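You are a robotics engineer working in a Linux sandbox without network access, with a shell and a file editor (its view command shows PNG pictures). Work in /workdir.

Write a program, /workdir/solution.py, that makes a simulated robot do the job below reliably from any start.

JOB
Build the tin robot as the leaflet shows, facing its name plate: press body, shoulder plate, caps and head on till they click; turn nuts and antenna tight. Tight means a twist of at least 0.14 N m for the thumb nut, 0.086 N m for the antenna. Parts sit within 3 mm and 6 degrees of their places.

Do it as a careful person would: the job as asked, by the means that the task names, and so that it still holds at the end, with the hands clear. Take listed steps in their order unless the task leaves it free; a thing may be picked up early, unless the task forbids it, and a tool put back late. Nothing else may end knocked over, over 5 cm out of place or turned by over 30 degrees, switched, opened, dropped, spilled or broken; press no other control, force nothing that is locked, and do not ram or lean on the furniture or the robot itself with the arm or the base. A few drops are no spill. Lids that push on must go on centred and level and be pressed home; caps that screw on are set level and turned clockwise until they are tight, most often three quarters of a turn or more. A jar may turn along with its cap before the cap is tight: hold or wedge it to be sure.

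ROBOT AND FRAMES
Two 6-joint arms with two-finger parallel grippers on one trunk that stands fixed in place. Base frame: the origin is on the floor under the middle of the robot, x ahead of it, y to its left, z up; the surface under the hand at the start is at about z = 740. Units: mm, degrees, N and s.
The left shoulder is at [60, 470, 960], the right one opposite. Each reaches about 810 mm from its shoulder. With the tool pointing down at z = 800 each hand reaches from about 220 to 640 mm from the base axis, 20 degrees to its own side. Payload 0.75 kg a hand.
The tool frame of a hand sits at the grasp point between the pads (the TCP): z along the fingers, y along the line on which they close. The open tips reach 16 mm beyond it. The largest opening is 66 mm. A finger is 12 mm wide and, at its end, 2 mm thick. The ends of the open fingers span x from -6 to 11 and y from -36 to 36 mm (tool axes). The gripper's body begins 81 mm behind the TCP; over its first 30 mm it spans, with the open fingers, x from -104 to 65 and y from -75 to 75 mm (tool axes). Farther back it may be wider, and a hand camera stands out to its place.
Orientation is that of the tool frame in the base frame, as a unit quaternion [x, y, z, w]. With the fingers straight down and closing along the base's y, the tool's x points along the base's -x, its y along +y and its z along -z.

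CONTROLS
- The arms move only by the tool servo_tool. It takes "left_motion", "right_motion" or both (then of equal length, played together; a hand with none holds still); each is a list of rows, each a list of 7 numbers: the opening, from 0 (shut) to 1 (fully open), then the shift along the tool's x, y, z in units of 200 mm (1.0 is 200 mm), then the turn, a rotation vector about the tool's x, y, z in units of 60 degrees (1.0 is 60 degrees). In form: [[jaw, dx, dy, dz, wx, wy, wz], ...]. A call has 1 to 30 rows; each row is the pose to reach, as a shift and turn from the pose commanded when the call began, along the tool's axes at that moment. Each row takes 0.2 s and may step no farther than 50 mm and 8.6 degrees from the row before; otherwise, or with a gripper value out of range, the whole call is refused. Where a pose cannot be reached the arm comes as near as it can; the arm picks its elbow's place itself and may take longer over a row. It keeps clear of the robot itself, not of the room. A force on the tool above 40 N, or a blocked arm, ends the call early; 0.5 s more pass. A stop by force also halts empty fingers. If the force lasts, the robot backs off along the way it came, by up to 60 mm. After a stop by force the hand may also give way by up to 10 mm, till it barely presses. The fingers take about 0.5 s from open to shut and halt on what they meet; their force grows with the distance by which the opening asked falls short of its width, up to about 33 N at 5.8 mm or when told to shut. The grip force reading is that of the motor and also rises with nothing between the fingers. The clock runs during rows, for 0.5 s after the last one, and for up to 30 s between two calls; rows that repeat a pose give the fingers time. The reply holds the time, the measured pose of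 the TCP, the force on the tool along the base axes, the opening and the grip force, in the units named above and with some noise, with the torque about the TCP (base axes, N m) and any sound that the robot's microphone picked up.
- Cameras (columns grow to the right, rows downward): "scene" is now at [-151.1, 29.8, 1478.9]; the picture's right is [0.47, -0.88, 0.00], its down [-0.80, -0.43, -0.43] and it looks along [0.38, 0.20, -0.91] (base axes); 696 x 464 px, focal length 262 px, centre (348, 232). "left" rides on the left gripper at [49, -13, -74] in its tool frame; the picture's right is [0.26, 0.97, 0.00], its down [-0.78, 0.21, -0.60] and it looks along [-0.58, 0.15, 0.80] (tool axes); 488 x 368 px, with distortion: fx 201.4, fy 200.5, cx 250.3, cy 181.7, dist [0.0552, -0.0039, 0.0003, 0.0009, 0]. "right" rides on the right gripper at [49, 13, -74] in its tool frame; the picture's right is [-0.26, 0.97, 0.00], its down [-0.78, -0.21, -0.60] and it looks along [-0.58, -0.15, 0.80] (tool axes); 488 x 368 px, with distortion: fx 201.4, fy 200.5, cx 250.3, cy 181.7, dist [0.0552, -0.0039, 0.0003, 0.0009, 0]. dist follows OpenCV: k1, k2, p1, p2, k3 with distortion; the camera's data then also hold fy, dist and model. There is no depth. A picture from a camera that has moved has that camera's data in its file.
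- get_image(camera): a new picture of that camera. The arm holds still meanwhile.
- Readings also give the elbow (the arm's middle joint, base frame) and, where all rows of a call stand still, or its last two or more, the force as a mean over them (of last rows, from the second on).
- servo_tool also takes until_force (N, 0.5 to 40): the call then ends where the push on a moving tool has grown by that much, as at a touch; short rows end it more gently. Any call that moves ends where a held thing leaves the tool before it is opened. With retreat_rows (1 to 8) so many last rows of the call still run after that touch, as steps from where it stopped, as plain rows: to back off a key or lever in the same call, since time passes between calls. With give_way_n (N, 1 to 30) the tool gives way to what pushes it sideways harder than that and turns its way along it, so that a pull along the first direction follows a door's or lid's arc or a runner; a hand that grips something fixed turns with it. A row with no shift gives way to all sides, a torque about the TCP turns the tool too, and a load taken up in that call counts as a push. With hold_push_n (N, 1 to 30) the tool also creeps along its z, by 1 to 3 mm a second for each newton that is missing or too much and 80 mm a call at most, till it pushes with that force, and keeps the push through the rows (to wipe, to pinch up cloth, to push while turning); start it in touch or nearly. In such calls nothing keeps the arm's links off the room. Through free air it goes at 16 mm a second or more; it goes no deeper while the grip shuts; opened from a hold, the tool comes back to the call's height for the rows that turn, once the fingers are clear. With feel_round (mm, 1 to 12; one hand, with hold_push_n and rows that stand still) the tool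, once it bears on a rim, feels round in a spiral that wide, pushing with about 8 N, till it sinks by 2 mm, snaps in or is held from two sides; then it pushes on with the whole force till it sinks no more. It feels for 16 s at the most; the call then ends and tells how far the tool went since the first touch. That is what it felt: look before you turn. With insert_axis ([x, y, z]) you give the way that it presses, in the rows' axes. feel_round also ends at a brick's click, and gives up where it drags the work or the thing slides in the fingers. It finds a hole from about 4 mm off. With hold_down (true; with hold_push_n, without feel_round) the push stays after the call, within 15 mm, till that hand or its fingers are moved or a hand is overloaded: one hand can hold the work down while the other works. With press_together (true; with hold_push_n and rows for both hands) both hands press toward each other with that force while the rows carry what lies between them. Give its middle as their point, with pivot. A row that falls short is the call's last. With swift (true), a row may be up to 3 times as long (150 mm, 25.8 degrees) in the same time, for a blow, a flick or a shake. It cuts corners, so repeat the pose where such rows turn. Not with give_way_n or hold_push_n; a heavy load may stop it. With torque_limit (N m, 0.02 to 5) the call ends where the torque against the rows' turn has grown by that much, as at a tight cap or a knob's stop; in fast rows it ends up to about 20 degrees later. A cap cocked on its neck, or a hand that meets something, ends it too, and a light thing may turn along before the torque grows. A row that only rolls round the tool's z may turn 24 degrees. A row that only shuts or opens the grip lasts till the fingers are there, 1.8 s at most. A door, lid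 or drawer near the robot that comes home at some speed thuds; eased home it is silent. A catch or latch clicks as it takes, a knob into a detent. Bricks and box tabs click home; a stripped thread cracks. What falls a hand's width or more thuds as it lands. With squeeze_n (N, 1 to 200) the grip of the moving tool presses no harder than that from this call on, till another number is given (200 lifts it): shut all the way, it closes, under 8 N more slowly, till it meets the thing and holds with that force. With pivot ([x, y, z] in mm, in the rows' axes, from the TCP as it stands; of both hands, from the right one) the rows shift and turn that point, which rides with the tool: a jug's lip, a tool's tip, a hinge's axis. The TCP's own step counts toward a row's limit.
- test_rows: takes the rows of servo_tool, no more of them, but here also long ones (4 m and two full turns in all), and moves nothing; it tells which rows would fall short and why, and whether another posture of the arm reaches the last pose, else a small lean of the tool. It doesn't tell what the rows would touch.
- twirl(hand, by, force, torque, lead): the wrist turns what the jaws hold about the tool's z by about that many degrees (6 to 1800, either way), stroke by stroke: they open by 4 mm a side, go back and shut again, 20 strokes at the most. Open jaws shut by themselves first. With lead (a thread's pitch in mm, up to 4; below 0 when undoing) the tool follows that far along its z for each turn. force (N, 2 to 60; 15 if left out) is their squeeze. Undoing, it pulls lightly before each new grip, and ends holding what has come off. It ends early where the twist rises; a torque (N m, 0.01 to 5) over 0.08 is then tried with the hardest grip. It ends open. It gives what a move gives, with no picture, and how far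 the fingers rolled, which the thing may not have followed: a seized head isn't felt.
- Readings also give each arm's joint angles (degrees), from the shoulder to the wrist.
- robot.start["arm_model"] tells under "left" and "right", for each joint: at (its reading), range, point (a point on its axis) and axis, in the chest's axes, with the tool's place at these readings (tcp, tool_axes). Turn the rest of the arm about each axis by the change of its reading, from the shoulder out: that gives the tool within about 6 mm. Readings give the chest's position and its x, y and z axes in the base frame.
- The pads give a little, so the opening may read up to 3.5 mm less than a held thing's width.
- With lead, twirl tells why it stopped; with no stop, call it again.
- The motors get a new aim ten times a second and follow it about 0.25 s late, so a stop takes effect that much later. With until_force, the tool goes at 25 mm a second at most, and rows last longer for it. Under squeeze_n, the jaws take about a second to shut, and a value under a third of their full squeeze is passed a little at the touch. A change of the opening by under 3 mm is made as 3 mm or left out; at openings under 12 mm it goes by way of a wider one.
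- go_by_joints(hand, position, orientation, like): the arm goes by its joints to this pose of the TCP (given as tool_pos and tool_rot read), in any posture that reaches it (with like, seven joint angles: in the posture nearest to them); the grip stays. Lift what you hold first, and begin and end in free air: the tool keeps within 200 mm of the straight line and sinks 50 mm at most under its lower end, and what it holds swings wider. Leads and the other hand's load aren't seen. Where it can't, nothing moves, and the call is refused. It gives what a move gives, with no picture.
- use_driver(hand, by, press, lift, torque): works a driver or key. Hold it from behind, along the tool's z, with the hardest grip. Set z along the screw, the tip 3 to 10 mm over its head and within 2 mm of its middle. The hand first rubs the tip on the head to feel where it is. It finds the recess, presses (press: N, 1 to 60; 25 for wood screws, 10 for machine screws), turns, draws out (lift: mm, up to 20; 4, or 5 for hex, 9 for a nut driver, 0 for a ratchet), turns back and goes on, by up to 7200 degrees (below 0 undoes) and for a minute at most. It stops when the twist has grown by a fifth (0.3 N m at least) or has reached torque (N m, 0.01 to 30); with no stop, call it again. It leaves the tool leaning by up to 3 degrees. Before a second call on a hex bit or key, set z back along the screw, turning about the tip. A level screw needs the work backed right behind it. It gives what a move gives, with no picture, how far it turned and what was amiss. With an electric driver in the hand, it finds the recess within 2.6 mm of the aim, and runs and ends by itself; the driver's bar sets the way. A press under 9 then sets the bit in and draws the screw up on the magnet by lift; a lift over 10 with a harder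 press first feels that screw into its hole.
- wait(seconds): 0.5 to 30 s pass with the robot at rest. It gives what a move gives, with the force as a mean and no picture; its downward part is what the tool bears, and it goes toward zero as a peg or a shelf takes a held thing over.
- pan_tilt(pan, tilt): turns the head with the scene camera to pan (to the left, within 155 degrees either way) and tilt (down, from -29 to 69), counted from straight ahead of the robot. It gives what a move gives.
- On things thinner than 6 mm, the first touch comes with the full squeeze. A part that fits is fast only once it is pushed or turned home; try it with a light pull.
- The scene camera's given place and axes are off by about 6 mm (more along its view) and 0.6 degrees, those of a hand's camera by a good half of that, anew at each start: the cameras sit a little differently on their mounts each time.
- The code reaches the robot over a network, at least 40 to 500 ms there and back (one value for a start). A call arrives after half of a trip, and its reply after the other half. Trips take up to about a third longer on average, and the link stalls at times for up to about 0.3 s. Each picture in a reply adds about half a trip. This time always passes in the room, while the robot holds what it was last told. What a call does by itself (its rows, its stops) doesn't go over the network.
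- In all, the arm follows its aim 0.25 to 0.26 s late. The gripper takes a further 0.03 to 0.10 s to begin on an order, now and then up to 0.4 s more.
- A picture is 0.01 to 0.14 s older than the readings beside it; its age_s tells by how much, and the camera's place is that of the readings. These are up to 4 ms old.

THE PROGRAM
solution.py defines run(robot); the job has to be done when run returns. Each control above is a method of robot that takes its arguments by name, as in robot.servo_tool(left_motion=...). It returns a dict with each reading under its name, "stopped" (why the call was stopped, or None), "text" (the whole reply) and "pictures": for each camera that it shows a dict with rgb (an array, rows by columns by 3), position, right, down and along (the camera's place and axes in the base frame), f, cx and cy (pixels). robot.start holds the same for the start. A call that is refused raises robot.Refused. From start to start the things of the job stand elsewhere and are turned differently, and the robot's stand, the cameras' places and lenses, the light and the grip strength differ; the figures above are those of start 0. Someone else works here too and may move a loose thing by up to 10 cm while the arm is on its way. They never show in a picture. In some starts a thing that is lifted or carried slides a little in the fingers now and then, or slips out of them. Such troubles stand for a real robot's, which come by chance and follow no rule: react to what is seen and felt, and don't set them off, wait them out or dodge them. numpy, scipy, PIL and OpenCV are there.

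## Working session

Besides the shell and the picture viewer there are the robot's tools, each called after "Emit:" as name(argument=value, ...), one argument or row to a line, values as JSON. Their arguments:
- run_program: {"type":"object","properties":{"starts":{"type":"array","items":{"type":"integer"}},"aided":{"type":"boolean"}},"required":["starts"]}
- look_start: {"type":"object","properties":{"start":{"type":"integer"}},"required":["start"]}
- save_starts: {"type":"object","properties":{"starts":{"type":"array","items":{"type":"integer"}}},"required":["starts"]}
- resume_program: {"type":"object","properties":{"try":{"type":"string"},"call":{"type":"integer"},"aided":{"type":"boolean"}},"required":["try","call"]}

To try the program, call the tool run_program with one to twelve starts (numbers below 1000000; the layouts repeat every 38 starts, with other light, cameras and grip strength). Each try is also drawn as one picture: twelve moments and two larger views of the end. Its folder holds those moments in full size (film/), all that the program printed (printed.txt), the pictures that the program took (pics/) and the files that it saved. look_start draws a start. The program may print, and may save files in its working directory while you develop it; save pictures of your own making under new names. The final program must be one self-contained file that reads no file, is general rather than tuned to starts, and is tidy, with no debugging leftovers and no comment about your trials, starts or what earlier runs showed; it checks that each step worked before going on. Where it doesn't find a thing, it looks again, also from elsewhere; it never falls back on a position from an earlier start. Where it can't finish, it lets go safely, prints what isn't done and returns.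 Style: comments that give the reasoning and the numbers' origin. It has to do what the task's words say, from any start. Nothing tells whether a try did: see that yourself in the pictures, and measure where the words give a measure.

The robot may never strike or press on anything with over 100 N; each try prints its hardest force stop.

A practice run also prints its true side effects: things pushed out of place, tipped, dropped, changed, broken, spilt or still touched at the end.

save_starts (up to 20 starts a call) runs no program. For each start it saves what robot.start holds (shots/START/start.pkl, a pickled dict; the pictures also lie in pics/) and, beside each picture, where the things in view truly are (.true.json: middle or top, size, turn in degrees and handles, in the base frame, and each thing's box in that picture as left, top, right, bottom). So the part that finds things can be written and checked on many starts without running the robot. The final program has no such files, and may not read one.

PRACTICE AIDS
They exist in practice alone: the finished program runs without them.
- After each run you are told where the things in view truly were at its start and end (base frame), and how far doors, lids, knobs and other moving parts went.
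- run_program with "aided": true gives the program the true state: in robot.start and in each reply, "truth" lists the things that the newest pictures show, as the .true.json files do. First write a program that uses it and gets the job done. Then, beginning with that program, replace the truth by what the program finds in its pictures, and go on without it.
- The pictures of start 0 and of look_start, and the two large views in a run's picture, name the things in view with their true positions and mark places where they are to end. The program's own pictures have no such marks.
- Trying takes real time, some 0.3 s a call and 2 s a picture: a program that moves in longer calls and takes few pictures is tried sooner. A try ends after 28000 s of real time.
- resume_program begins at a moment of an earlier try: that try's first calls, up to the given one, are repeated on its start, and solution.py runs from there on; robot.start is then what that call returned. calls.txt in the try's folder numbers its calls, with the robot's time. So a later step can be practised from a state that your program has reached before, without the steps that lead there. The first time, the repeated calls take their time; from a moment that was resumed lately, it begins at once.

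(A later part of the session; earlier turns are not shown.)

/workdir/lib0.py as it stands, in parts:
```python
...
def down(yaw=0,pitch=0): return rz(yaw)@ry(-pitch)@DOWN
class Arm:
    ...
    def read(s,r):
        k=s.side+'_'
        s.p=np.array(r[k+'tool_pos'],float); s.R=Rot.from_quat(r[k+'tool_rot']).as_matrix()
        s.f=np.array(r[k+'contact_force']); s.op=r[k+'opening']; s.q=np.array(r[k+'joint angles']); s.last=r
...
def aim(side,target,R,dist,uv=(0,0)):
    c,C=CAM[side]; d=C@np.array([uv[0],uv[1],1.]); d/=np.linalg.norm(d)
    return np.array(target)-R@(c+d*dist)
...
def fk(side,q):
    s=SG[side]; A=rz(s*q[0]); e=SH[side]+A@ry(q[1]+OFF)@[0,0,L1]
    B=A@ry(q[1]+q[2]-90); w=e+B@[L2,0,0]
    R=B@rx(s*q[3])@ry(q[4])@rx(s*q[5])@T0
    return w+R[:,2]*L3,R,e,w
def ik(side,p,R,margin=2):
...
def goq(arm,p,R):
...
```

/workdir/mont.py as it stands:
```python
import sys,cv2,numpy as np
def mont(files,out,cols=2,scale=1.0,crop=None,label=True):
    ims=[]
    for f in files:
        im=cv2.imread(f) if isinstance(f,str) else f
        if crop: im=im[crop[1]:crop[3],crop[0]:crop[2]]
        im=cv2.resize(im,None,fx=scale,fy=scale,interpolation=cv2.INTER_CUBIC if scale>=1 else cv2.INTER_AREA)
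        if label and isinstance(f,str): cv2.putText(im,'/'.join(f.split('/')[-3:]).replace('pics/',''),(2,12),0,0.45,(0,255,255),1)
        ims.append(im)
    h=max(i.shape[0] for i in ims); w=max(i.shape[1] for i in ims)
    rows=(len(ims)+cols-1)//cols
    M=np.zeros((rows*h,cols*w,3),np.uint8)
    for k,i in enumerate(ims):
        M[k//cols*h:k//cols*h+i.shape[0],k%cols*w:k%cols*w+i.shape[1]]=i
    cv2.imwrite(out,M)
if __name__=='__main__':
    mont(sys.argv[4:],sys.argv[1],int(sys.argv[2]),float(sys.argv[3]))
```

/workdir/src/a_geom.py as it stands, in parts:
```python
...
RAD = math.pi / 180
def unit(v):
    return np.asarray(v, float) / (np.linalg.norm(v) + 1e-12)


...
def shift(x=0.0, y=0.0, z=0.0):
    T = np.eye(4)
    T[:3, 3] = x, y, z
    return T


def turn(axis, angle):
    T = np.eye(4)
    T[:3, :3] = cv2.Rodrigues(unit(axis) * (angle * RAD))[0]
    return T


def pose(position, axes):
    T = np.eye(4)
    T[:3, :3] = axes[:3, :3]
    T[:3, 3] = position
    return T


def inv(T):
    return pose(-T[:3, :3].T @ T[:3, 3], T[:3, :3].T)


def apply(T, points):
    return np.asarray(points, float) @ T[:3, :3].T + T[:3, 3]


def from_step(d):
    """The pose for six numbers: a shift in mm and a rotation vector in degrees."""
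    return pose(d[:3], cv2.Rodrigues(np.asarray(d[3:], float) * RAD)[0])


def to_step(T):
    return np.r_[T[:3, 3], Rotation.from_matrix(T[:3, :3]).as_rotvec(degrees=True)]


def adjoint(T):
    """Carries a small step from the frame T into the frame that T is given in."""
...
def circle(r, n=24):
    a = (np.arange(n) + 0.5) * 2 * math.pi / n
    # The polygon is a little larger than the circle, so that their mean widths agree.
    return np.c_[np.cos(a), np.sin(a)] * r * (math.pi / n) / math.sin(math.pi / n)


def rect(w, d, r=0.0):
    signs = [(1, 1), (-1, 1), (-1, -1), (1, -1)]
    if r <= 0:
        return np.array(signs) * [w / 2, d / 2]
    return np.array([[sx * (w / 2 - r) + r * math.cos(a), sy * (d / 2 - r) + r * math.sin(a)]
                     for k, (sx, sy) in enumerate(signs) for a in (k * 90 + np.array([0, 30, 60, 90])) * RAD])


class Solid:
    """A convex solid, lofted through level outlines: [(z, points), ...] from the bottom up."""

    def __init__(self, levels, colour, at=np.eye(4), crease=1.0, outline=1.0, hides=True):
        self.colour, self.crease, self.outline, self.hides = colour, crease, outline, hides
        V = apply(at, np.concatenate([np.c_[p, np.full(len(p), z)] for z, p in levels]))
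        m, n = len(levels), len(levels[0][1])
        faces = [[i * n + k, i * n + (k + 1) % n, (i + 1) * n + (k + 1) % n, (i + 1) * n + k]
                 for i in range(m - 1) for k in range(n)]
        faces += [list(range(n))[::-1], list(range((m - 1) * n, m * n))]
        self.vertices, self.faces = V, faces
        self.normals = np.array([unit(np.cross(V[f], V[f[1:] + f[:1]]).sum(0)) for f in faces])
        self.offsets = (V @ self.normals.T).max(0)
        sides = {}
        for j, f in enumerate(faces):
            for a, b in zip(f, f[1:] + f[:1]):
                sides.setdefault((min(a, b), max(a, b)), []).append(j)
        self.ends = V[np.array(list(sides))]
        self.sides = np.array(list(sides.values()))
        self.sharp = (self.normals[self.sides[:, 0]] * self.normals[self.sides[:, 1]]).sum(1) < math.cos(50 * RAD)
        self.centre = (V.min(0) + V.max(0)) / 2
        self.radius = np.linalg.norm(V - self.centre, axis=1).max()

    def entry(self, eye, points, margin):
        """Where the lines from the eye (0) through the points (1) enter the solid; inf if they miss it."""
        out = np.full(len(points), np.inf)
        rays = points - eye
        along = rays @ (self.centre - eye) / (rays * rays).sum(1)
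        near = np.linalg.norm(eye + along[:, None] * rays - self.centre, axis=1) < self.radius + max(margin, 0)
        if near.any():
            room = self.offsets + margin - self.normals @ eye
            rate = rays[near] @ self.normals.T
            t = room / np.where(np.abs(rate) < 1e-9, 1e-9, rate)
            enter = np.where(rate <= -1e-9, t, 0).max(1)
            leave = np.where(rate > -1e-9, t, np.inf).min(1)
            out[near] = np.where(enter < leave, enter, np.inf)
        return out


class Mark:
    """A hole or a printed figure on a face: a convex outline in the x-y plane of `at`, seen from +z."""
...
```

View /workdir/v/a.png

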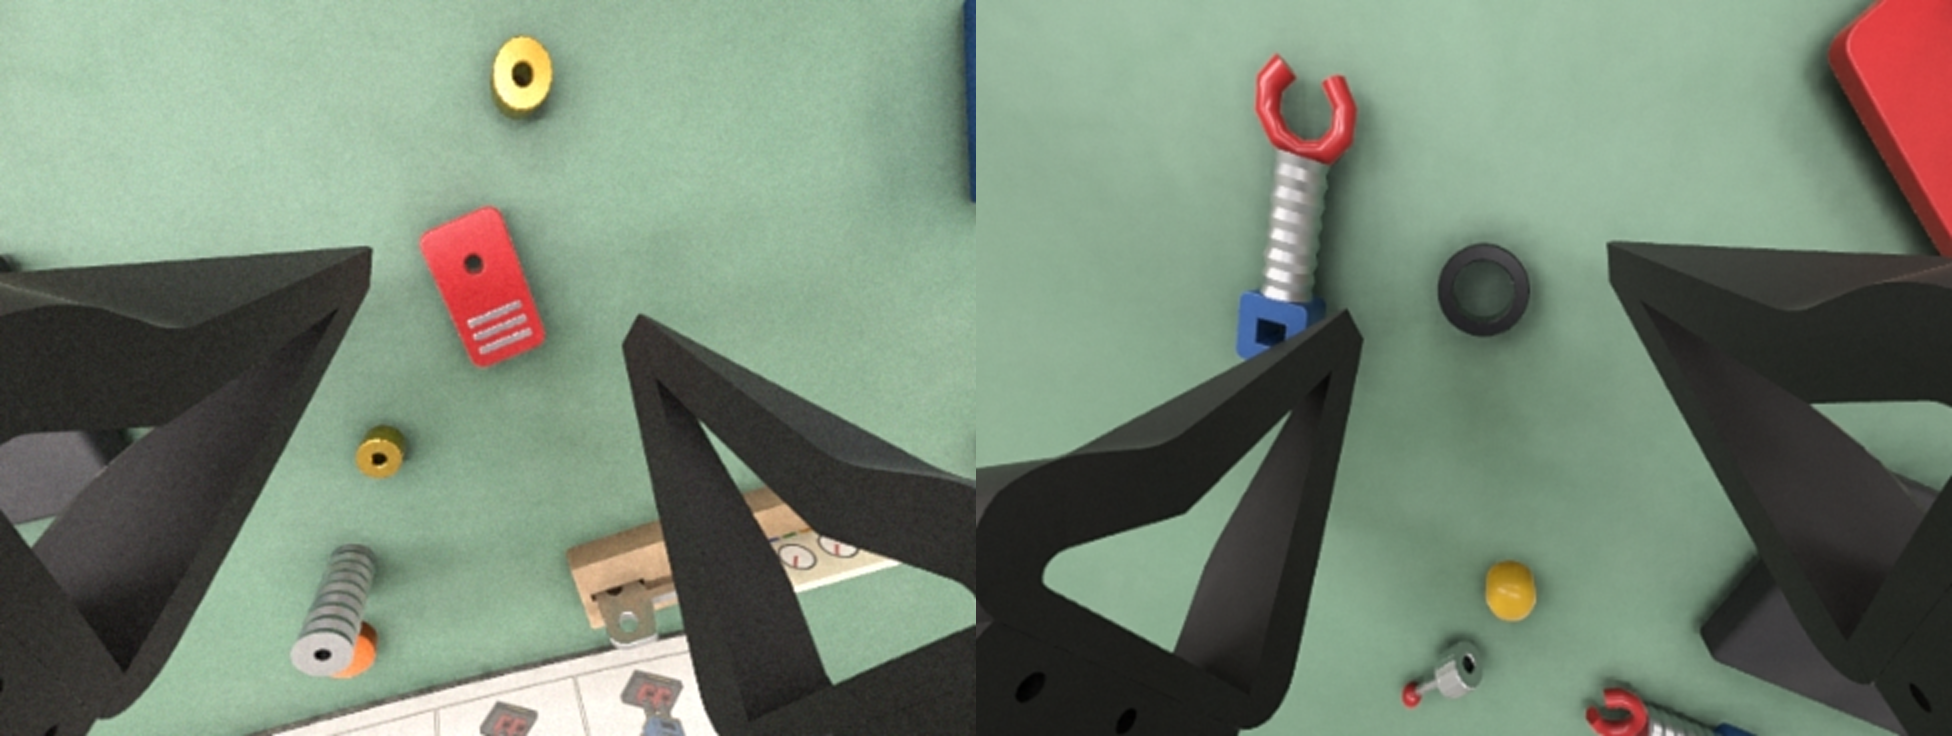

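```bash
cd /workdir; python3 - <<'E'
s=open('src/a_geom.py').read()
i=s.index('class Solid:')
s=s[:i]+'''class Solid:
    """A convex solid, lofted through level outlines [(z, points), ...] from the bottom up.

    `outline` and `crease` tell how much its outline and its inner edges count in a fit."""

    def __init__(self, levels, colour, at=np.eye(4), crease=0.5, outline=1.0, hides=True):
        self.colour, self.hides = colour, hides
        V = apply(at, np.concatenate([np.c_[p, np.full(len(p), z)] for z, p in levels]))
        m, n = len(levels), len(levels[0][1])
        faces = [[i * n + k, i * n + (k + 1) % n, (i + 1) * n + (k + 1) % n, (i + 1) * n + k]
                 for i in range(m - 1) for k in range(n)]
        faces += [list(range(n))[::-1], list(range((m - 1) * n, m * n))]
        normals = np.array([unit(np.cross(V[f], V[f[1:] + f[:1]]).sum(0)) for f in faces])
        normals *= np.sign(np.linalg.det(at))
        self.vertices, self.faces = V, faces
        self.planes = np.c_[normals, -(V @ normals.T).max(0)]
        sides = {}
        for j, f in enumerate(faces):
            for a, b in zip(f, f[1:] + f[:1]):
                sides.setdefault((min(a, b), max(a, b)), []).append(j)
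        self.ends = V[np.array(list(sides))]
        self.sides = self.planes[np.array(list(sides.values()))]
        sharp = (self.sides[:, 0, :3] * self.sides[:, 1, :3]).sum(1) < math.cos(50 * RAD)
        self.weights = np.c_[np.full(len(sharp), outline), crease * sharp]


class Mark:
    """A hole or a printed figure on a face: a convex outline in the x-y plane of `at`, seen from +z."""

    def __init__(self, points, colour, at, weight=1.0):
        self.colour = colour
        self.vertices = apply(at, np.c_[points, np.zeros(len(points))])
        self.ends = np.stack([self.vertices, np.roll(self.vertices, -1, 0)], 1)
        # Its plane is put 15 mm out, so that it only counts when it is not seen at a grazing angle.
        self.sides = np.tile(np.r_[at[:3, 2], -at[:3, 2] @ at[:3, 3] - 15], (len(points), 2, 1))
        self.weights = np.tile([0, weight], (len(points), 1))


def box(w, d, z0, z1, colour, x=0.0, y=0.0, corner=0.0, **kw):
    outline = rect(w, d, corner) + [x, y]
    return Solid([(z0, outline), (z1, outline)], colour, **kw)


def lathe(profile, colour, x=0.0, y=0.0, n=24, **kw):
    return Solid([(z, circle(r, n) + [x, y]) for z, r in profile], colour, **kw)


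def rod(diameter, z0, z1, colour, x=0.0, y=0.0, **kw):
    return lathe([(z0, diameter / 2), (z1, diameter / 2)], colour, x, y, **kw)


def ball(diameter, z, colour, **kw):
    a = np.array([-75, -45, -15, 15, 45, 75]) * RAD
    return lathe(list(zip(z + 0.51 * diameter * np.sin(a), 0.51 * diameter * np.cos(a))), colour, n=12, **kw)


class Shape:
    def __init__(self, *items):
        self.solids = [s for s in items if isinstance(s, Solid) and s.hides]
        self.vertices = np.concatenate([s.vertices for s in items])
        self.low, self.high = self.vertices.min(0), self.vertices.max(0)
        self.centre = (self.low + self.high) / 2
        self.radius = np.linalg.norm(self.vertices - self.centre, axis=1).max()
        self.planes = np.concatenate([s.planes for s in self.solids])
        self.first_planes = np.cumsum([0] + [len(s.planes) for s in self.solids[:-1]])
        self.solid_colours = np.array([s.colour for s in self.solids])
        self.ends, self.sides, self.weights = (np.concatenate([getattr(s, k) for s in items])
                                               for k in ('ends', 'sides', 'weights'))
        each = [len(s.ends) for s in items]
        self.middles = np.repeat([s.vertices.mean(0) for s in items], each, axis=0)
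        self.colours = np.repeat([s.colour for s in items], each)
        self.printed = np.repeat([isinstance(s, Mark) for s in items], each)

    def edge_weights(self, eye):
        facing = self.sides @ np.r_[eye, 1] > 0
        return self.weights[:, 0] * (facing[:, 0] != facing[:, 1]) + self.weights[:, 1] * facing.all(1)

    def cast(self, eye, rays, margin=0.0):
        """For unit rays from the eye: the distance to the first solid (inf if none) and its colour."""
        depth, colour = np.full(len(rays), np.inf), np.zeros(len(rays), int)
        to_centre = self.centre - eye
        near = np.flatnonzero(to_centre @ to_centre - (rays @ to_centre) ** 2 < (self.radius + abs(margin)) ** 2)
        if len(near):
            rate = rays[near] @ self.planes[:, :3].T
            rate[np.abs(rate) < 1e-9] = 1e-9
            t = (margin - self.planes @ np.r_[eye, 1]) / rate
            enter = np.maximum.reduceat(np.where(rate < 0, t, 0), self.first_planes, axis=1)
            leave = np.minimum.reduceat(np.where(rate > 0, t, np.inf), self.first_planes, axis=1)
            enter[enter >= leave] = np.inf
            depth[near], colour[near] = enter.min(1), self.solid_colours[enter.argmin(1)]
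        return depth, colour
'''
open('src/a_geom.py','w').write(s)
E
cat > src/c_vision.py <<'E'


# ---------------------------------------------------------------------------
# Pictures and colours.
# ---------------------------------------------------------------------------

def ramp(x, zero, one):
    return np.clip((x - zero) / (one - zero), 0, 1)


class Picture:
    """One camera picture. Colours are judged against the green table, which takes out the camera's cast."""

    def __init__(self, data, table_tint=None):
        self.rgb = np.asarray(data['rgb'], np.float32)
        self.height, self.width = self.rgb.shape[:2]
        self.f = np.array([data['f'], data.get('fy', data['f'])])
        self.c = np.array([data['cx'], data['cy']]) - PIXEL_CENTRE
        self.dist = np.array(data.get('dist', np.zeros(5)), float)
        axes = np.c_[data['right'], data['down'], data['along']]
        self.read = pose(data['position'], Rotation.from_matrix(axes).as_matrix())
        logs = np.log(cv2.GaussianBlur(self.rgb, (0, 0), 0.6) + 12)
        tint = np.dstack([logs[..., 0] - logs[..., 1], logs[..., 2] - logs[..., 1], logs.mean(2)])
        some = tint[::4, ::4].reshape(-1, 3)
        green = some[(some[:, 0] + some[:, 1] < -0.2) & (np.abs(some[:, 0] - some[:, 1]) < 0.3) & (some[:, 2] > 4)]
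        self.table_tint = np.median(green, axis=0) if len(green) > 300 or table_tint is None else table_tint
        self.tint = tint - self.table_tint
        self.maps = {}

    def project(self, P):
        xy = P[..., :2] / np.maximum(P[..., 2:], 1)
        r2 = np.minimum((xy * xy).sum(-1, keepdims=True), 4)
        k1, k2, p1, p2, k3 = self.dist
        skew = 2 * xy * (xy @ [p2, p1])[..., None] + r2 * [p2, p1]
        return (xy * (1 + r2 * (k1 + r2 * (k2 + r2 * k3))) + skew) * self.f + self.c

    def rays(self, uv):
        uv = np.asarray(uv, float).reshape(-1, 2)
        P = np.c_[(uv - self.c) / self.f, np.ones(len(uv))] * 100
        for _ in range(5):
            P[:, :2] -= (self.project(P) - uv) / self.f * 85
        return P / np.linalg.norm(P, axis=1, keepdims=True)

    def inside(self, uv, border=3):
        return ((uv >= border) & (uv < [self.width - 1 - border, self.height - 1 - border])).all(-1)

    def likeness(self, colour):
        """How much each pixel looks like the colour, from 0 to 1."""
        if colour not in self.maps:
            self.maps[colour] = colour_likeness(colour, *np.moveaxis(self.tint, 2, 0)).astype(np.float32)
        return self.maps[colour]

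    def look_up(self, colours, uv):
        """The likeness at rows of points, each row with its own colour."""
        out = np.zeros(uv.shape[:-1], np.float32)
        for colour in np.unique(colours):
            rows = colours == colour
            out[rows] = sample(self.likeness(colour), uv[rows])
        return out


def sample(image, uv):
    flat = uv.reshape(len(uv), -1, 2).astype(np.float32)
    out = cv2.remap(image, flat, None, cv2.INTER_LINEAR, borderMode=cv2.BORDER_REPLICATE)
    return out.reshape(uv.shape[:-1] + image.shape[2:])


def colour_likeness(colour, red, blue, light):
    """red and blue are the logarithms of R/G and B/G, light that of the brightness; the table has 0, 0, 0."""
    if colour == RED:
        return ramp(red, 0.3, 0.7) * ramp(blue, -0.3, -0.05)
    if colour == BLUE:
        return ramp(blue - red, 0.15, 0.5) * ramp(blue, 0.1, 0.3)
    if colour in (YELLOW, BRASS):
        return ramp(red - blue, 0.2, 0.6) * ramp(blue, 0.05, -0.2)
    if colour == ORANGE:
        return ramp(red, 0.35, 0.6) * ramp(blue, 0.0, -0.25)
    if colour in (BLACK, FINGER):
        return ramp(light, -0.25, -0.7) * ramp(red + blue, 0.05, 0.2) * ramp(np.abs(red - blue), 0.4, 0.2)
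    if colour == HOLE:
        return ramp(light, -0.1, -0.9)
    if colour == STEEL:
        return ramp(red + blue, 0.08, 0.25) * ramp(np.abs(red - blue), 0.3, 0.15) * ramp(light, -1.0, -0.6)
    if colour == CREAM:
        return ramp(red, 0.08, 0.18) * ramp(red, 0.36, 0.28) * ramp(light, -0.4, -0.1)
    if colour == WOOD:
        return ramp(red, 0.2, 0.33) * ramp(red, 0.75, 0.6) * ramp(blue, 0.12, 0.02) * ramp(blue, -0.5, -0.35)
    return ramp(np.hypot(red, blue), 0.2, 0.08) * ramp(light, -1.3, -0.9)


# ---------------------------------------------------------------------------
# Fitting shapes to pictures. Every pose that is not known exactly is a Guess
# with a covariance; a Sighting ties a shape to a picture through a chain of
# poses. The fit moves the guesses till the shapes' edges lie on the picture's.
# ---------------------------------------------------------------------------

class Guess:
    """An uncertain pose; the covariance is that of a small step in its own frame."""

    def __init__(self, T, spread):
        self.T = T.copy()
        self.cov = np.diag(np.square(spread).astype(float)) if np.ndim(spread) == 1 else spread.copy()

    def link(self):
        return self.T, np.eye(6)

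    def move(self, step):
        self.T = self.T @ from_step(step)

    def state(self):
        return self.T.copy()

    def away_from(self, state):
        return to_step(inv(state) @ self.T)

    def copy(self):
        return Guess(self.T, self.cov)

    def loosen(self, spread):
        self.cov = self.cov + np.diag(np.square(spread))


class Back:
    """A link of a chain, gone through backward."""

    def __init__(self, link):
        self.link = link


def follow(chain):
    """The product of a chain of poses, and how it steps (in the chain's first frame) with each guess in it."""
    T, slopes = np.eye(4), []
    for link in chain:
        backward = isinstance(link, Back)
        link = link.link if backward else link
        if isinstance(link, np.ndarray):
            T = T @ (inv(link) if backward else link)
            continue
        own, slope = link.link()
        owner = getattr(link, 'owner', link)
        if backward:
            slopes.append((owner, -adjoint(T) @ slope))
            T = T @ inv(own)
        else:
            T = T @ own
            slopes.append((owner, adjoint(T) @ slope))
    return T, slopes


class Sighting:
    """A shape in a picture. The chain leads from the camera to the shape. With weight 0 it only hides others."""

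    def __init__(self, picture, shape, chain, weight=1.0):
        self.picture, self.shape, self.chain, self.weight = picture, shape, chain, weight
        self.points = np.zeros((0, 3))
        self.support = self.seen = 0.0

    def place(self):
        self.T = follow(self.chain)[0]
        self.eye = inv(self.T)[:3, 3]

    def cast(self, rays, margin=0.0):
        return self.shape.cast(self.eye, rays @ self.T[:3, :3], margin)

    def lay_points(self, others, spacing):
        """Spreads points along the edges that the camera can see, with the colours to expect on both sides."""
        picture, shape = self.picture, self.shape
        weights = shape.edge_weights(self.eye)
        edges = np.flatnonzero(weights)
        ends = apply(self.T, shape.ends[edges])
        ahead = ends[..., 2].min(1) > 10
        edges, ends = edges[ahead], picture.project(ends[ahead])
        lengths = np.linalg.norm(ends[:, 1] - ends[:, 0], axis=1) + 1e-9
        marks = np.arange(spacing / 2, lengths.sum(), spacing)
        k = np.searchsorted(np.cumsum(lengths), marks)
        along = 1 - (np.cumsum(lengths)[k] - marks) / lengths[k]
        edges = edges[k]
        ways = shape.ends[edges, 1] - shape.ends[edges, 0]
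        points = shape.ends[edges, 0] + along[:, None] * ways
        P = apply(self.T, points)
        uv = picture.project(P)
        tangents = picture.project(apply(self.T, points + 0.01 * ways)) - uv
        normals = tangents[:, ::-1] * [1, -1] / (np.linalg.norm(tangents, axis=1, keepdims=True) + 1e-12)
        inward = picture.project(apply(self.T, shape.middles[edges])) - uv
        normals *= np.where((normals * inward).sum(1) > 0, -1, 1)[:, None]
        distance = np.linalg.norm(P, axis=1)
        rays = np.concatenate([picture.rays(uv + d * normals) for d in (-1.5, 1.5)])
        depth, colour = np.full(len(rays), np.inf), np.full(len(rays), TABLE)
        keep = picture.inside(uv)
        for other in others:
            d, c = other.cast(rays)
            colour[d < depth] = c[d < depth]
            depth = np.minimum(depth, d)
            # A finger's outline is less sure than a part's, so points keep 1 mm clear of it.
            margin = 1.0 if other.shape.solid_colours[0] == FINGER and other is not self else -0.15
            keep &= other.cast(P / distance[:, None], margin)[0] > distance - 0.3
        depth, colour = depth.reshape(2, -1), colour.reshape(2, -1)
        # Next to the outline of something nearer, the picture's edge would be that thing's.
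        keep &= (depth > distance - 8).all(0) | (colour == shape.colours[edges]).all(0) & (depth > distance - 25).all(0)
        self.inner = np.where(shape.printed[edges] | np.isinf(depth[0]), shape.colours[edges], colour[0])[keep]
        self.outer = colour[1][keep]
        self.edges, self.along = edges[keep], along[keep]
        self.points, self.uv, self.normals = points[keep], uv[keep], normals[keep]
        self.weights = weights[self.edges] * self.weight * spacing / 3

    def find_edges(self, reach):
        """Looks across each point for the three likeliest edges: strong ones that part the right colours."""
        if not len(self.points):
            return
        steps = np.arange(-reach - 2, reach + 2.1, 0.5)
        across = self.uv[:, None] + steps[:, None] * self.normals[:, None]
        beside = (self.normals[:, ::-1] * [1, -1])[:, None]
        rgb = sum(sample(self.picture.rgb, across + d * beside) for d in (-1, 0, 1)) / 3
        slope = np.linalg.norm(rgb[:, 5:-3] - rgb[:, 3:-5] + rgb[:, 6:-2] - rgb[:, 2:-6], axis=2) / 3
        inner, outer = (self.picture.look_up(c, across) for c in (self.inner, self.outer))
        parts = np.maximum(inner[:, :-8] - inner[:, 8:], 0) + np.maximum(outer[:, 8:] - outer[:, :-8], 0)
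        fits = np.where((self.inner == self.outer)[:, None], 0.1 + 0.3 * (inner[:, :-8] + inner[:, 8:]),
                        0.1 + 0.9 * np.minimum(parts, 1))
        score = slope ** 2 / (slope ** 2 + 10 ** 2) * fits
        before, at, after = slope[:, :-2], slope[:, 1:-1], slope[:, 2:]
        score = score[:, 1:-1] * (at >= before) * (at > after) * (0.5 + 0.5 * at / (at.max(1, keepdims=True) + 1e-6))
        offsets = steps[5:-5] + 0.25 * (before - after) / np.minimum(before - 2 * at + after, -1e-6)
        best = np.argsort(-score, axis=1)[:, :3]
        self.scores = np.take_along_axis(score, best, 1)
        self.offsets = np.where(self.scores > 0, np.take_along_axis(offsets, best, 1), 0)

    def pull(self, width):
        """The normal equations for a step in the camera's frame; edges beyond `width` pixels fade out."""
        T, slopes = follow(self.chain)
        P = apply(T, self.points)
        gaps = self.offsets - ((self.picture.project(P) - self.uv) * self.normals).sum(1)[:, None]
        odds = self.scores * np.exp(-0.5 * (gaps / width) ** 2)
        shares = odds / (odds.sum(1, keepdims=True) + 0.15)
        n = self.normals * self.picture.f / P[:, 2:]
        g = np.c_[n, -(n * P[:, :2]).sum(1) / P[:, 2]]
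        J = np.c_[g, np.cross(P, g) * RAD]
        w = self.weights / max(EDGE_NOISE, 0.5 * width) ** 2
        self.shares = shares.sum(1)
        self.gaps = (shares * gaps).sum(1) / (self.shares + 1e-9)
        self.seen = self.weights.sum() / self.weight
        self.support = (self.weights * self.shares).sum() / self.weights.sum()
        return (J.T * (w * self.shares)) @ J, J.T @ (w * self.shares * self.gaps), slopes


def lay_out(sightings, spacing):
    for s in sightings:
        s.place()
    active = [s for s in sightings if s.weight]
    for s in active:
        s.lay_points([o for o in sightings if o.picture is s.picture], spacing)
    return [s for s in active if len(s.points)]


def fit(sightings, guesses, reaches=(8, 3)):
    """Moves the guesses to fit the pictures, searching `reaches` pixels wide in turn, and narrows their spread."""
    priors = [(g.state(), np.linalg.inv(g.cov + 1e-8 * np.eye(len(g.cov)))) for g in guesses]
    ends = np.cumsum([len(g.cov) for g in guesses])
    slots = {id(g): slice(e - len(g.cov), e) for g, e in zip(guesses, ends)}
    for reach in reaches:
        active = lay_out(sightings, 4 if reach > 4 else 2.5)
        for s in active:
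            s.find_edges(reach)
        for width in np.geomspace(0.5 * reach, max(0.2 * reach, 0.9), 5):
            H, b = np.zeros((ends[-1], ends[-1])), np.zeros(ends[-1])
            for g, (state, firmness) in zip(guesses, priors):
                H[slots[id(g)], slots[id(g)]] += firmness
                b[slots[id(g)]] -= firmness @ g.away_from(state)
            for s in active:
                own_H, own_b, slopes = s.pull(width)
                S = np.zeros((6, ends[-1]))
                for g, slope in slopes:
                    if id(g) in slots:
                        S[:, slots[id(g)]] += slope
                H += S.T @ own_H @ S
                b += S.T @ own_b
            step = np.linalg.solve(H, b)
            for g in guesses:
                g.move(step[slots[id(g)]])
    cov = np.linalg.inv(H)
    for g in guesses:
        g.cov = cov[slots[id(g)], slots[id(g)]]


def best_shift(sightings, reach, step=2):
    """The shift in the picture that best puts the sightings' outlines between the right colours, and its merit."""
    active = lay_out(sightings, 4)
    if not active:
        return np.zeros(2), 0.0
    picture = active[0].picture
    uv, normals, inner, outer = (np.concatenate([getattr(s, k) for s in active])
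                                 for k in ('uv', 'normals', 'inner', 'outer'))
    use = np.flatnonzero(inner != outer)
    if not len(use):
        return np.zeros(2), 0.0
    use = use[::1 + len(use) // 150]
    grid = np.arange(-reach, reach + 1, step)
    shifts = np.stack(np.meshgrid(grid, grid), -1).reshape(-1, 2)
    within, without = (uv[use, None] + d * normals[use, None] + shifts for d in (-2.5, 2.5))
    merit = (picture.look_up(inner[use], within) - picture.look_up(inner[use], without)
             + picture.look_up(outer[use], without) - picture.look_up(outer[use], within)).mean(0) / 2
    best = np.argmax(merit * (1 - 0.15 * (shifts ** 2).sum(1) / reach ** 2))
    return shifts[best], float(merit[best])
E
cat > src/b_parts.py <<'E'
TABLE, RED, BLUE, YELLOW, BRASS, ORANGE, BLACK, STEEL, CREAM, WOOD, HOLE, FINGER = range(12)
PIXEL_CENTRE = 0.5
EDGE_NOISE = 1.0
E
cat > models.py <<'E'
# parametric models for measuring
from dev import *
FRONT=turn(X,90); RIGHT=turn(Y,90); LEFT=turn(Y,-90); BACK=turn(X,-90); UNDER=turn(X,180)
def hole(d,x,y,z,**k): return Mark(circle(d/2,16),HOLE,shift(x,y,z),**k)
M={}
def model(**dims):
    def f(fn): M[fn.__name__]=(fn,dims); return fn
    return f
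@model(w=129.4,d=99.4,h=11.7,z0=.3,rx=22,ry=10,rd=6,top=100,py=-10,pd=5,ph=17)
def stand(w,d,h,z0,rx,ry,rd,top,py,pd,ph):
    return Shape(box(w,d,z0,h,BLACK,corner=2,crease=.3),*[rod(rd,h,top,STEEL,s*rx,ry,n=12) for s in (-1,1)],*[rod(pd,h,ph,STEEL,s*rx,py,n=12,outline=.5) for s in (-1,1)])
@model(w=32,d=56,h=16,z0=.2,c=5,hy=12,hd=7,s0=-10,sp=6,sw=22,sd=2.6)
def foot(w,d,h,z0,c,hy,hd,s0,sp,sw,sd):
    return Shape(box(w,d,z0,h,RED,corner=c),hole(hd,0,hy,h),*[Mark(rect(sw,sd),STEEL,shift(0,s0-k*sp,h+.3)) for k in range(3)])
@model(d=24,h=46,hd=7,z0=.1)
def leg(d,h,hd,z0): return Shape(rod(d,z0,h,STEEL,crease=1),hole(hd,0,0,h))
@model(w=80,d=56,h=4,w2=72,d2=48,h2=11,hx=22,hd=7)
def hip(w,d,h,w2,d2,h2,hx,hd): return Shape(box(w,d,0,h,YELLOW,corner=1),box(w2,d2,h,h2,YELLOW),hole(hd,-hx,0,h2),hole(hd,hx,0,h2))
@model(d=20,h=14,hd=7,z0=.1)
def nut(d,h,hd,z0): return Shape(rod(d,z0,h,BRASS),hole(hd,0,0,h))
@model(w=36,d=26,h=34,z0=.1,t0=3,t1=14,tw=5.5,hz=19,hd=5.5)
def motor(w,d,h,z0,t0,t1,tw,hz,hd): return Shape(box(w,d,z0,h,BRASS),Mark(np.array([[t0,-tw],[t1,0],[t0,tw]]),RED,shift(0,0,h)),Mark(rect(hd,hd),HOLE,shift(w/2,0,hz)@RIGHT))
@model(w=80,d=56,h=72,c=2,kz=48,ky=0,kd=7,ko=12,iw=73,id_=49)
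def body(w,d,h,c,kz,ky,kd,ko,iw,id_): return Shape(box(w,d,0,h,BLUE,corner=c),Mark(rect(kd,kd),HOLE,shift(w/2,ky,kz)@RIGHT),Mark(rect(ko,ko),BRASS,shift(w/2,ky,kz)@RIGHT),Mark(rect(iw,id_),BLUE,shift(0,0,h),.5),Mark(rect(iw,id_),BLUE,UNDER,.5))
@model(w=124,d=56,z0=6,h=11,c=5,px=50,pw=8,ph=27,pd=5,pt=36,nd=19,nh=20,bw=12,bh=32)
def shoulder(w,d,z0,h,c,px,pw,ph,pd,pt,nd,nh,bw,bh): return Shape(box(w,d,z0,h,RED,corner=c),box(72,48,0,z0,RED,outline=.3,crease=0),*[box(pw,pw,h,ph,STEEL,s*px) for s in (-1,1)],*[rod(pd,ph,pt,STEEL,s*px,n=12) for s in (-1,1)],rod(nd,h,nh,STEEL),box(bw,bw,nh,bh,STEEL))
@model(d=30,h=10,hd=20,z0=.1)
def ring(d,h,hd,z0): return Shape(rod(d,z0,h,BLACK),Mark(circle(hd/2),BLACK,shift(0,0,h)))
@model(d=30,h=10,hd=6,z0=.1,h1=8,d2=26)
def crown(d,h,hd,z0,h1,d2): return Shape(lathe([(z0,d/2),(h1,d/2),(h,d2/2)],ORANGE),hole(hd,0,0,h))
@model(w=22,d=22,h=16,c=2,hd=9,td=15,t1=54,cy=-65,cd=29,ct=6)
def arm(w,d,h,c,hd,td,t1,cy,cd,ct):
    a=np.array([-50,-20,20,60,90,120,160,200,230])*RAD
    return Shape(box(w,d,0,h,BLUE,corner=c),Mark(rect(hd,hd),HOLE,shift(0,0,h)),rod(td,d/2,t1,STEEL,at=shift(0,0,8)@FRONT,n=12,outline=.4,crease=0),Solid([(8-ct/2,np.c_[np.cos(a),np.sin(a)]*cd/2+[0,cy]),(8+ct/2,np.c_[np.cos(a),np.sin(a)]*cd/2+[0,cy])],RED,crease=0,outline=.3))
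@model(w=46,d=40,h=38,c=3,sd=5,st=58,ed=14,ez=19,et=1.5,hd=13)
def head(w,d,h,c,sd,st,ed,ez,et,hd): return Shape(box(w,d,0,h,BLUE,corner=c),rod(sd,h,st,STEEL,n=12),rod(ed,w/2,w/2+et,RED,at=shift(0,0,ez)@RIGHT,n=16),rod(ed,w/2,w/2+et,RED,at=shift(0,0,ez)@LEFT,n=16),Mark(rect(hd,hd),HOLE,UNDER,.5))
@model(d=20,h1=9,h=17,z0=.1)
def cap(d,h1,h,z0):
    a=np.array([0,20,40,60,80])*RAD
    return Shape(lathe([(z0,d/2)]+list(zip(h1+(h-h1)*np.sin(a),d/2*np.cos(a))),YELLOW,crease=0))
@model(d=16,h=14,sd=3.5,bz=40,bd=8,hd=6)
def antenna(d,h,sd,bz,bd,hd): return Shape(rod(d,0,h,STEEL),rod(sd,h,bz-3,STEEL,n=8,crease=0),ball(bd,bz,RED),Mark(circle(hd/2,16),HOLE,UNDER))
@model(w=56,d=4,h=35,cx=10.5,cz=21.5,cd=16)
def panel(w,d,h,cx,cz,cd): return Shape(box(w,d,0,h,CREAM),*[Mark(circle(cd/2,16),CREAM,shift(s*cx,-d/2,cz)@FRONT,.5) for s in (-1,1)])
@model(bw=26,bh=38,t=4,c=7,s=4,l=55,hz=9,hd=9)
def key(bw,bh,t,c,s,l,hz,hd): return Shape(box(bw,bh,-t/2,t/2,STEEL,corner=c,at=FRONT),box(l-bw/2,s,-s/2,s/2,STEEL,x=-(l+bw/2)/2),*[Mark(circle(hd/2,16),HOLE,shift(0,-k*t/2,z*hz)@turn(X,90*k),.3) for k in (-1,1) for z in (-1,1)])
@model(w=150,d=40,h=14,fx=-19,fw=7,fd=16,fh=25)
def rack(w,d,h,fx,fw,fd,fh): return Shape(box(w,d,0,h,WOOD,corner=1),box(fw,fd,h,fh,WOOD,fx+40,crease=.2,outline=.3))
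E
cat > dev.py <<'E'
import glob as _g, pickle, sys, os, time
for _f in sorted(_g.glob('/workdir/src/*.py')): exec(compile(open(_f).read(),_f,'exec'))
from mont import mont
def overlay(sightings,scale=3,crop=True,pad=12,size=None,flip=True):
    pic=sightings[0].picture
    im=cv2.resize(np.clip(pic.rgb[:,:,::-1],0,255).astype(np.uint8),None,fx=scale,fy=scale,interpolation=cv2.INTER_CUBIC)
    act=lay_out(sightings,2.0); pts=[]
    for s in act:
        s.find_edges(3); s.pull(.9)
        for uv,sh in zip(s.uv,s.shares):
            p=(uv+.5)*scale-.5; pts.append(p)
            cv2.circle(im,(int(p[0]*16),int(p[1]*16)),12,(0,255,0) if sh>.4 else (255,0,255),-1,cv2.LINE_AA,4)
    if crop and pts:
        pts=np.array(pts); lo=pts.min(0); hi=pts.max(0); c=(lo+hi)/2; h=int(max(hi-lo)/2+pad*scale)
        im=cv2.getRectSubPix(im,(2*h,2*h),(round(c[0])-.5,round(c[1])-.5))
    if size: im=cv2.resize(im,(size,int(size*im.shape[0]/im.shape[1])),interpolation=cv2.INTER_AREA if im.shape[1]>size else cv2.INTER_CUBIC)
    return cv2.rotate(im,cv2.ROTATE_180) if flip else im
E
cat > solution.py <<'E'
import sys; sys.path.insert(0,'/workdir')
from lib0 import *
def run(robot):
    A={'left':Arm(robot,'left'),'right':Arm(robot,'right')}
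    out=[]
    for side,y in (('left',690),('right',-520)):
        a=A[side]; goq(a,[400,y,830],down(0,0))
        for jaw in (1,.8,.6,.4,.2,0):
            a.move(jaw=jaw,hold=5); pic=a.pic(); print(side,jaw,a.op)
            out.append(dict(side=side,name='finger',pic=pic,p=a.p,R=a.R,q=a.q,op=a.op))
        a.move(jaw=1,hold=2)
    # one hand looks at the other
    L,R=A['left'],A['right']
    goq(L,[400,500,980],down(0,0));goq(R,[400,-400,980],down(0,0))
    goq(R,[300,-60,960],down(0,0))
    for yaw in (0,45,90):
        goq(R,[300,-60,960],down(yaw,0))
        Rl=down(-90,50); goq(L,aim('left',[300,-60,1040],Rl,290,(0,-.3)),Rl); pic=L.pic()
        out.append(dict(side='left',name='other',pic=pic,p=L.p,R=L.R,q=L.q,op=L.op,p2=R.p,R2=R.R))
    pickle.dump(out,open('views.pkl','wb'))
    # positioning test
    goq(L,[400,300,850],down(-20,0))
    for d in ([0,0,0],[3,0,0],[1,0,0],[.5,0,0],[-.5,0,0],[-1,0,0],[0,1,0],[0,-1,0],[0,0,-20],[0,0,-1],[0,0,1],[30,0,0],[0,30,0],[0,0,30]):
        L.move(L.cp+d); e=(L.p-L.cp).round(1); t=L.last['time_s']
        L.read(robot.wait(seconds=1)); e2=(L.p-L.cp).round(1)
        L.read(robot.wait(seconds=2))
        print(d,e,e2,(L.p-L.cp).round(1),Rot.from_matrix(L.R@L.cR.T).as_rotvec(degrees=True).round(2),L.f,t)
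E
```

```text
(no output)
```

Emit:
run_program(
  starts=[4],
  aided=true,
)

```text
start 4: the program ran to its end; ended at 135 s after 83 calls; force stops 0; side effects: none; picture: runs/007_start4/film.png
truly, at the start (base frame, mm): robot stand middle [473.0, 48.0, 790.0], turned 89.0 degrees; robot foot middle [609.0, 535.0, 748.0], turned 17.0 degrees; robot leg middle [460.0, 176.0, 763.0], turned -55.0 degrees; robot foot middle [472.0, 274.0, 748.0], turned 100.0 degrees; robot leg middle [596.0, 176.0, 763.0], turned -75.0 degrees; hip plate middle [346.0, 111.0, 745.0], turned -47.0 degrees; spring motor middle [315.0, 293.0, 757.0], turned 157.0 degrees; chest panel middle [631.0, 401.0, 761.0], turned -84.0 degrees; winding key middle [639.0, 328.0, 763.0], turned -84.0 degrees; robot arm middle [423.0, -224.0, 748.0], turned -83.0 degrees; robot arm middle [579.0, 4.0, 748.0], turned -1.0 degrees; neck ring middle [418.0, -162.0, 745.0], turned -12.0 degrees; crown disc middle [647.0, 157.0, 745.0], turned -103.0 degrees; thumb nut middle [406.0, 301.0, 747.0], turned 54.0 degrees; thumb nut middle [534.0, 212.0, 747.0], turned -36.0 degrees; robot body middle [440.0, 504.0, 768.0], turned 105.0 degrees
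truly, at the end (base frame, mm): robot stand middle [473.0, 48.0, 790.0], turned 89.0 degrees; robot foot middle [609.0, 535.0, 748.0], turned 17.0 degrees; robot leg middle [460.0, 176.0, 763.0], turned -55.0 degrees; robot foot middle [472.0, 274.0, 748.0], turned 100.0 degrees; robot leg middle [596.0, 176.0, 763.0], turned -75.0 degrees; hip plate middle [346.0, 111.0, 745.0], turned -47.0 degrees; spring motor middle [315.0, 293.0, 757.0], turned 157.0 degrees; chest panel middle [631.0, 401.0, 761.0], turned -84.0 degrees; winding key middle [639.0, 328.0, 763.0], turned -84.0 degrees; robot arm middle [423.0, -224.0, 748.0], turned -83.0 degrees; robot arm middle [579.0, 4.0, 748.0], turned -1.0 degrees; neck ring middle [418.0, -162.0, 745.0], turned -12.0 degrees; crown disc middle [647.0, 157.0, 745.0], turned -103.0 degrees; thumb nut middle [406.0, 301.0, 747.0], turned 54.0 degrees; thumb nut middle [534.0, 212.0, 747.0], turned -36.0 degrees; robot body middle [440.0, 504.0, 768.0], turned 105.0 degrees
left 1 66.0
left 0.8 53.0
left 0.6 40.0
left 0.4 26.0
left 0.2 13.0
left 0 0.0
right 1 66.0
right 0.8 53.0
right 0.6 40.0
right 0.4 26.0
right 0.2 13.0
right 0 0.0
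[0, 0, 0] [-2.6 -1.4 -3.3] [-2.8 -1.2 -3.6] [-2.9 -0.7 -4.1] [ 0.21  0.54 -0.62] [-0.9 -0.1  1.2] 57.0
[3, 0, 0] [-7.2  0.4 -6.3] [-6.2  0.3 -6.1] [-5.6  0.7 -6. ] [ 0.42  1.09 -0.39] [-5.2  1.5  0.8] 62.6
[1, 0, 0] [-6.5  0.7 -5.9] [-6.2  0.6 -5.8] [-5.7  0.5 -5.7] [ 0.42  1.09 -0.39] [-2.7  0.2  1.6] 68.2
[0.5, 0, 0] [-6.1  0.6 -5.7] [-5.8  0.6 -5.6] [-5.6  0.5 -5.3] [ 0.42  1.09 -0.28] [-2.1  0.8  0.1] 73.9
[-0.5, 0, 0] [-5.   0.5 -5.3] [-4.8  0.6 -5.3] [-4.6  0.6 -5.3] [ 0.42  1.09 -0.28] [-2.1  0.9  0.7] 79.5
[-1, 0, 0] [-3.5  0.9 -5.4] [-3.5  1.  -5.5] [-3.5  1.1 -5.6] [ 0.42  1.09 -0.28] [-0.1  0.5  1.4] 85.1
[0, 1, 0] [-3.3  0.  -5.7] [-3.3  0.2 -5.8] [-3.4  0.1 -6.1] [ 0.52  0.96 -0.28] [ 0.2 -0.7  0.4] 90.7
[0, -1, 0] [-3.5  1.2 -6.2] [-3.4  1.1 -6.2] [-3.3  1.1 -6.2] [ 0.52  0.96 -0.28] [-1.8  0.6  0.6] 96.4
[0, 0, -20] [-1.   0.4 -2.3] [-1.1  0.3 -3.1] [-1.5  0.5 -3.6] [ 0.21  0.54 -0.17] [ 0.4 -0.5  2.3] 102.1
[0, 0, -1] [-1.5  0.4 -3.2] [-1.7  0.5 -3.5] [-2.   0.5 -3.9] [ 0.23  0.66 -0.17] [0.6 1.2 1.6] 107.8
[0, 0, 1] [-2.2  0.6 -5. ] [-2.4  0.7 -5.1] [-2.6  1.  -5.4] [ 0.39  0.86 -0.17] [ 1.4 -0.7 -0.2] 113.5
[30, 0, 0] [-8.5  0.7 -6.5] [-7.8  0.6 -6.4] [-7.1  0.4 -6.1] [ 0.54  1.07 -0.04] [-3.6  1.3  0.9] 119.1
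[0, 30, 0] [ -5.3   0.1 -10.4] [ -5.5   0.3 -10.4] [ -5.7   0.5 -10.3] [ 0.64  1.63 -0.04] [ 4.3 -1.4 -1.1] 124.7
[0, 0, 30] [ -9.    1.7 -14.2] [ -9.    1.9 -13.3] [ -8.1   1.8 -12.5] [ 0.74  2.2  -0.04] [-0.1  0.  -3.3] 130.3
```

```bash
cd /workdir; cat > solution.py <<'E'
import sys; sys.path.insert(0,'/workdir')
from lib0 import *
def run(robot):
    A={'left':Arm(robot,'left'),'right':Arm(robot,'right')}
    out=[]; rng=np.random.default_rng(0)
    def log(a,qc,kind):
        r=a.last; k=a.side+'_'
        out.append(dict(side=a.side,kind=kind,qc=qc.copy(),q=np.delete(a.q,2),p=a.p,R=a.R,f=a.f,tq=r[k+'ft_torque'],t=r['time_s']))
    def mv(a,qc,kind,**kw):
        p,R,_,_=fk(a.side,qc); a.move(p,R,**kw); log(a,qc,kind)
    goq(A['right'],[250,-420,1000],down(0))
    for side in ('left','right'):
        a=A[side]; s=1 if side=='left' else -1
        p=[400,s*250,900]; R=down(-20*s,0); goq(a,p,R); q0=ik(side,p,R)[0]; log(a,q0,'go')
        for k in list(range(1,9))+list(range(7,-9,-1))+list(range(-7,1)):
            mv(a,q0+0.25*k*np.array([1,1,-1,1,1,1]),'stair')
        for t in range(4):
            a.read(robot.wait(seconds=2)); log(a,q0,'wait')
        for p,yaw,pitch in [([250,s*400,900],0,0),([500,s*150,900],-30*s,0),([330,s*30,1000],-90*s,0),([550,s*300,880],-10*s,40),([400,s*200,930],40*s,45),([450,s*300,950],-70*s,45)]:
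            R=down(yaw,pitch)
            if goq(a,p,R) is None: continue
            q0=ik(side,p,R)[0]; log(a,q0,'go')
            for k in range(2):
                sg=rng.choice([-1,1],6)
                for m in (2.5,-2.5):
                    mv(a,q0+sg*m,'big')
                    if k==0: a.read(robot.wait(seconds=.5)); log(a,q0+sg*m,'wait')
        goq(a,[250,s*420,1000],down(0))
    pickle.dump(out,open('id.pkl','wb'))
E
```

```text
(no output)
```

Emit:
run_program(
  starts=[4],
  aided=true,
)

```text
start 4: the program ran to its end; ended at 217 s after 161 calls; force stops 0; side effects: none; picture: runs/008_start4/film.png
truly, at the start (base frame, mm): robot stand middle [473.0, 48.0, 790.0], turned 89.0 degrees; robot foot middle [609.0, 535.0, 748.0], turned 17.0 degrees; robot leg middle [460.0, 176.0, 763.0], turned -55.0 degrees; robot foot middle [472.0, 274.0, 748.0], turned 100.0 degrees; robot leg middle [596.0, 176.0, 763.0], turned -75.0 degrees; hip plate middle [346.0, 111.0, 745.0], turned -47.0 degrees; spring motor middle [315.0, 293.0, 757.0], turned 157.0 degrees; chest panel middle [631.0, 401.0, 761.0], turned -84.0 degrees; winding key middle [639.0, 328.0, 763.0], turned -84.0 degrees; robot arm middle [423.0, -224.0, 748.0], turned -83.0 degrees; robot arm middle [579.0, 4.0, 748.0], turned -1.0 degrees; neck ring middle [418.0, -162.0, 745.0], turned -12.0 degrees; crown disc middle [647.0, 157.0, 745.0], turned -103.0 degrees; thumb nut middle [406.0, 301.0, 747.0], turned 54.0 degrees; thumb nut middle [534.0, 212.0, 747.0], turned -36.0 degrees; robot body middle [440.0, 504.0, 768.0], turned 105.0 degrees
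truly, at the end (base frame, mm): robot stand middle [473.0, 48.0, 790.0], turned 89.0 degrees; robot foot middle [609.0, 535.0, 748.0], turned 17.0 degrees; robot leg middle [460.0, 176.0, 763.0], turned -55.0 degrees; robot foot middle [472.0, 274.0, 748.0], turned 100.0 degrees; robot leg middle [596.0, 176.0, 763.0], turned -75.0 degrees; hip plate middle [346.0, 111.0, 745.0], turned -47.0 degrees; spring motor middle [315.0, 293.0, 757.0], turned 157.0 degrees; chest panel middle [631.0, 401.0, 761.0], turned -84.0 degrees; winding key middle [639.0, 328.0, 763.0], turned -84.0 degrees; robot arm middle [423.0, -224.0, 748.0], turned -83.0 degrees; robot arm middle [579.0, 4.0, 748.0], turned -1.0 degrees; neck ring middle [418.0, -162.0, 745.0], turned -12.0 degrees; crown disc middle [647.0, 157.0, 745.0], turned -103.0 degrees; thumb nut middle [406.0, 301.0, 747.0], turned 54.0 degrees; thumb nut middle [534.0, 212.0, 747.0], turned -36.0 degrees; robot body middle [440.0, 504.0, 768.0], turned 105.0 degrees
```

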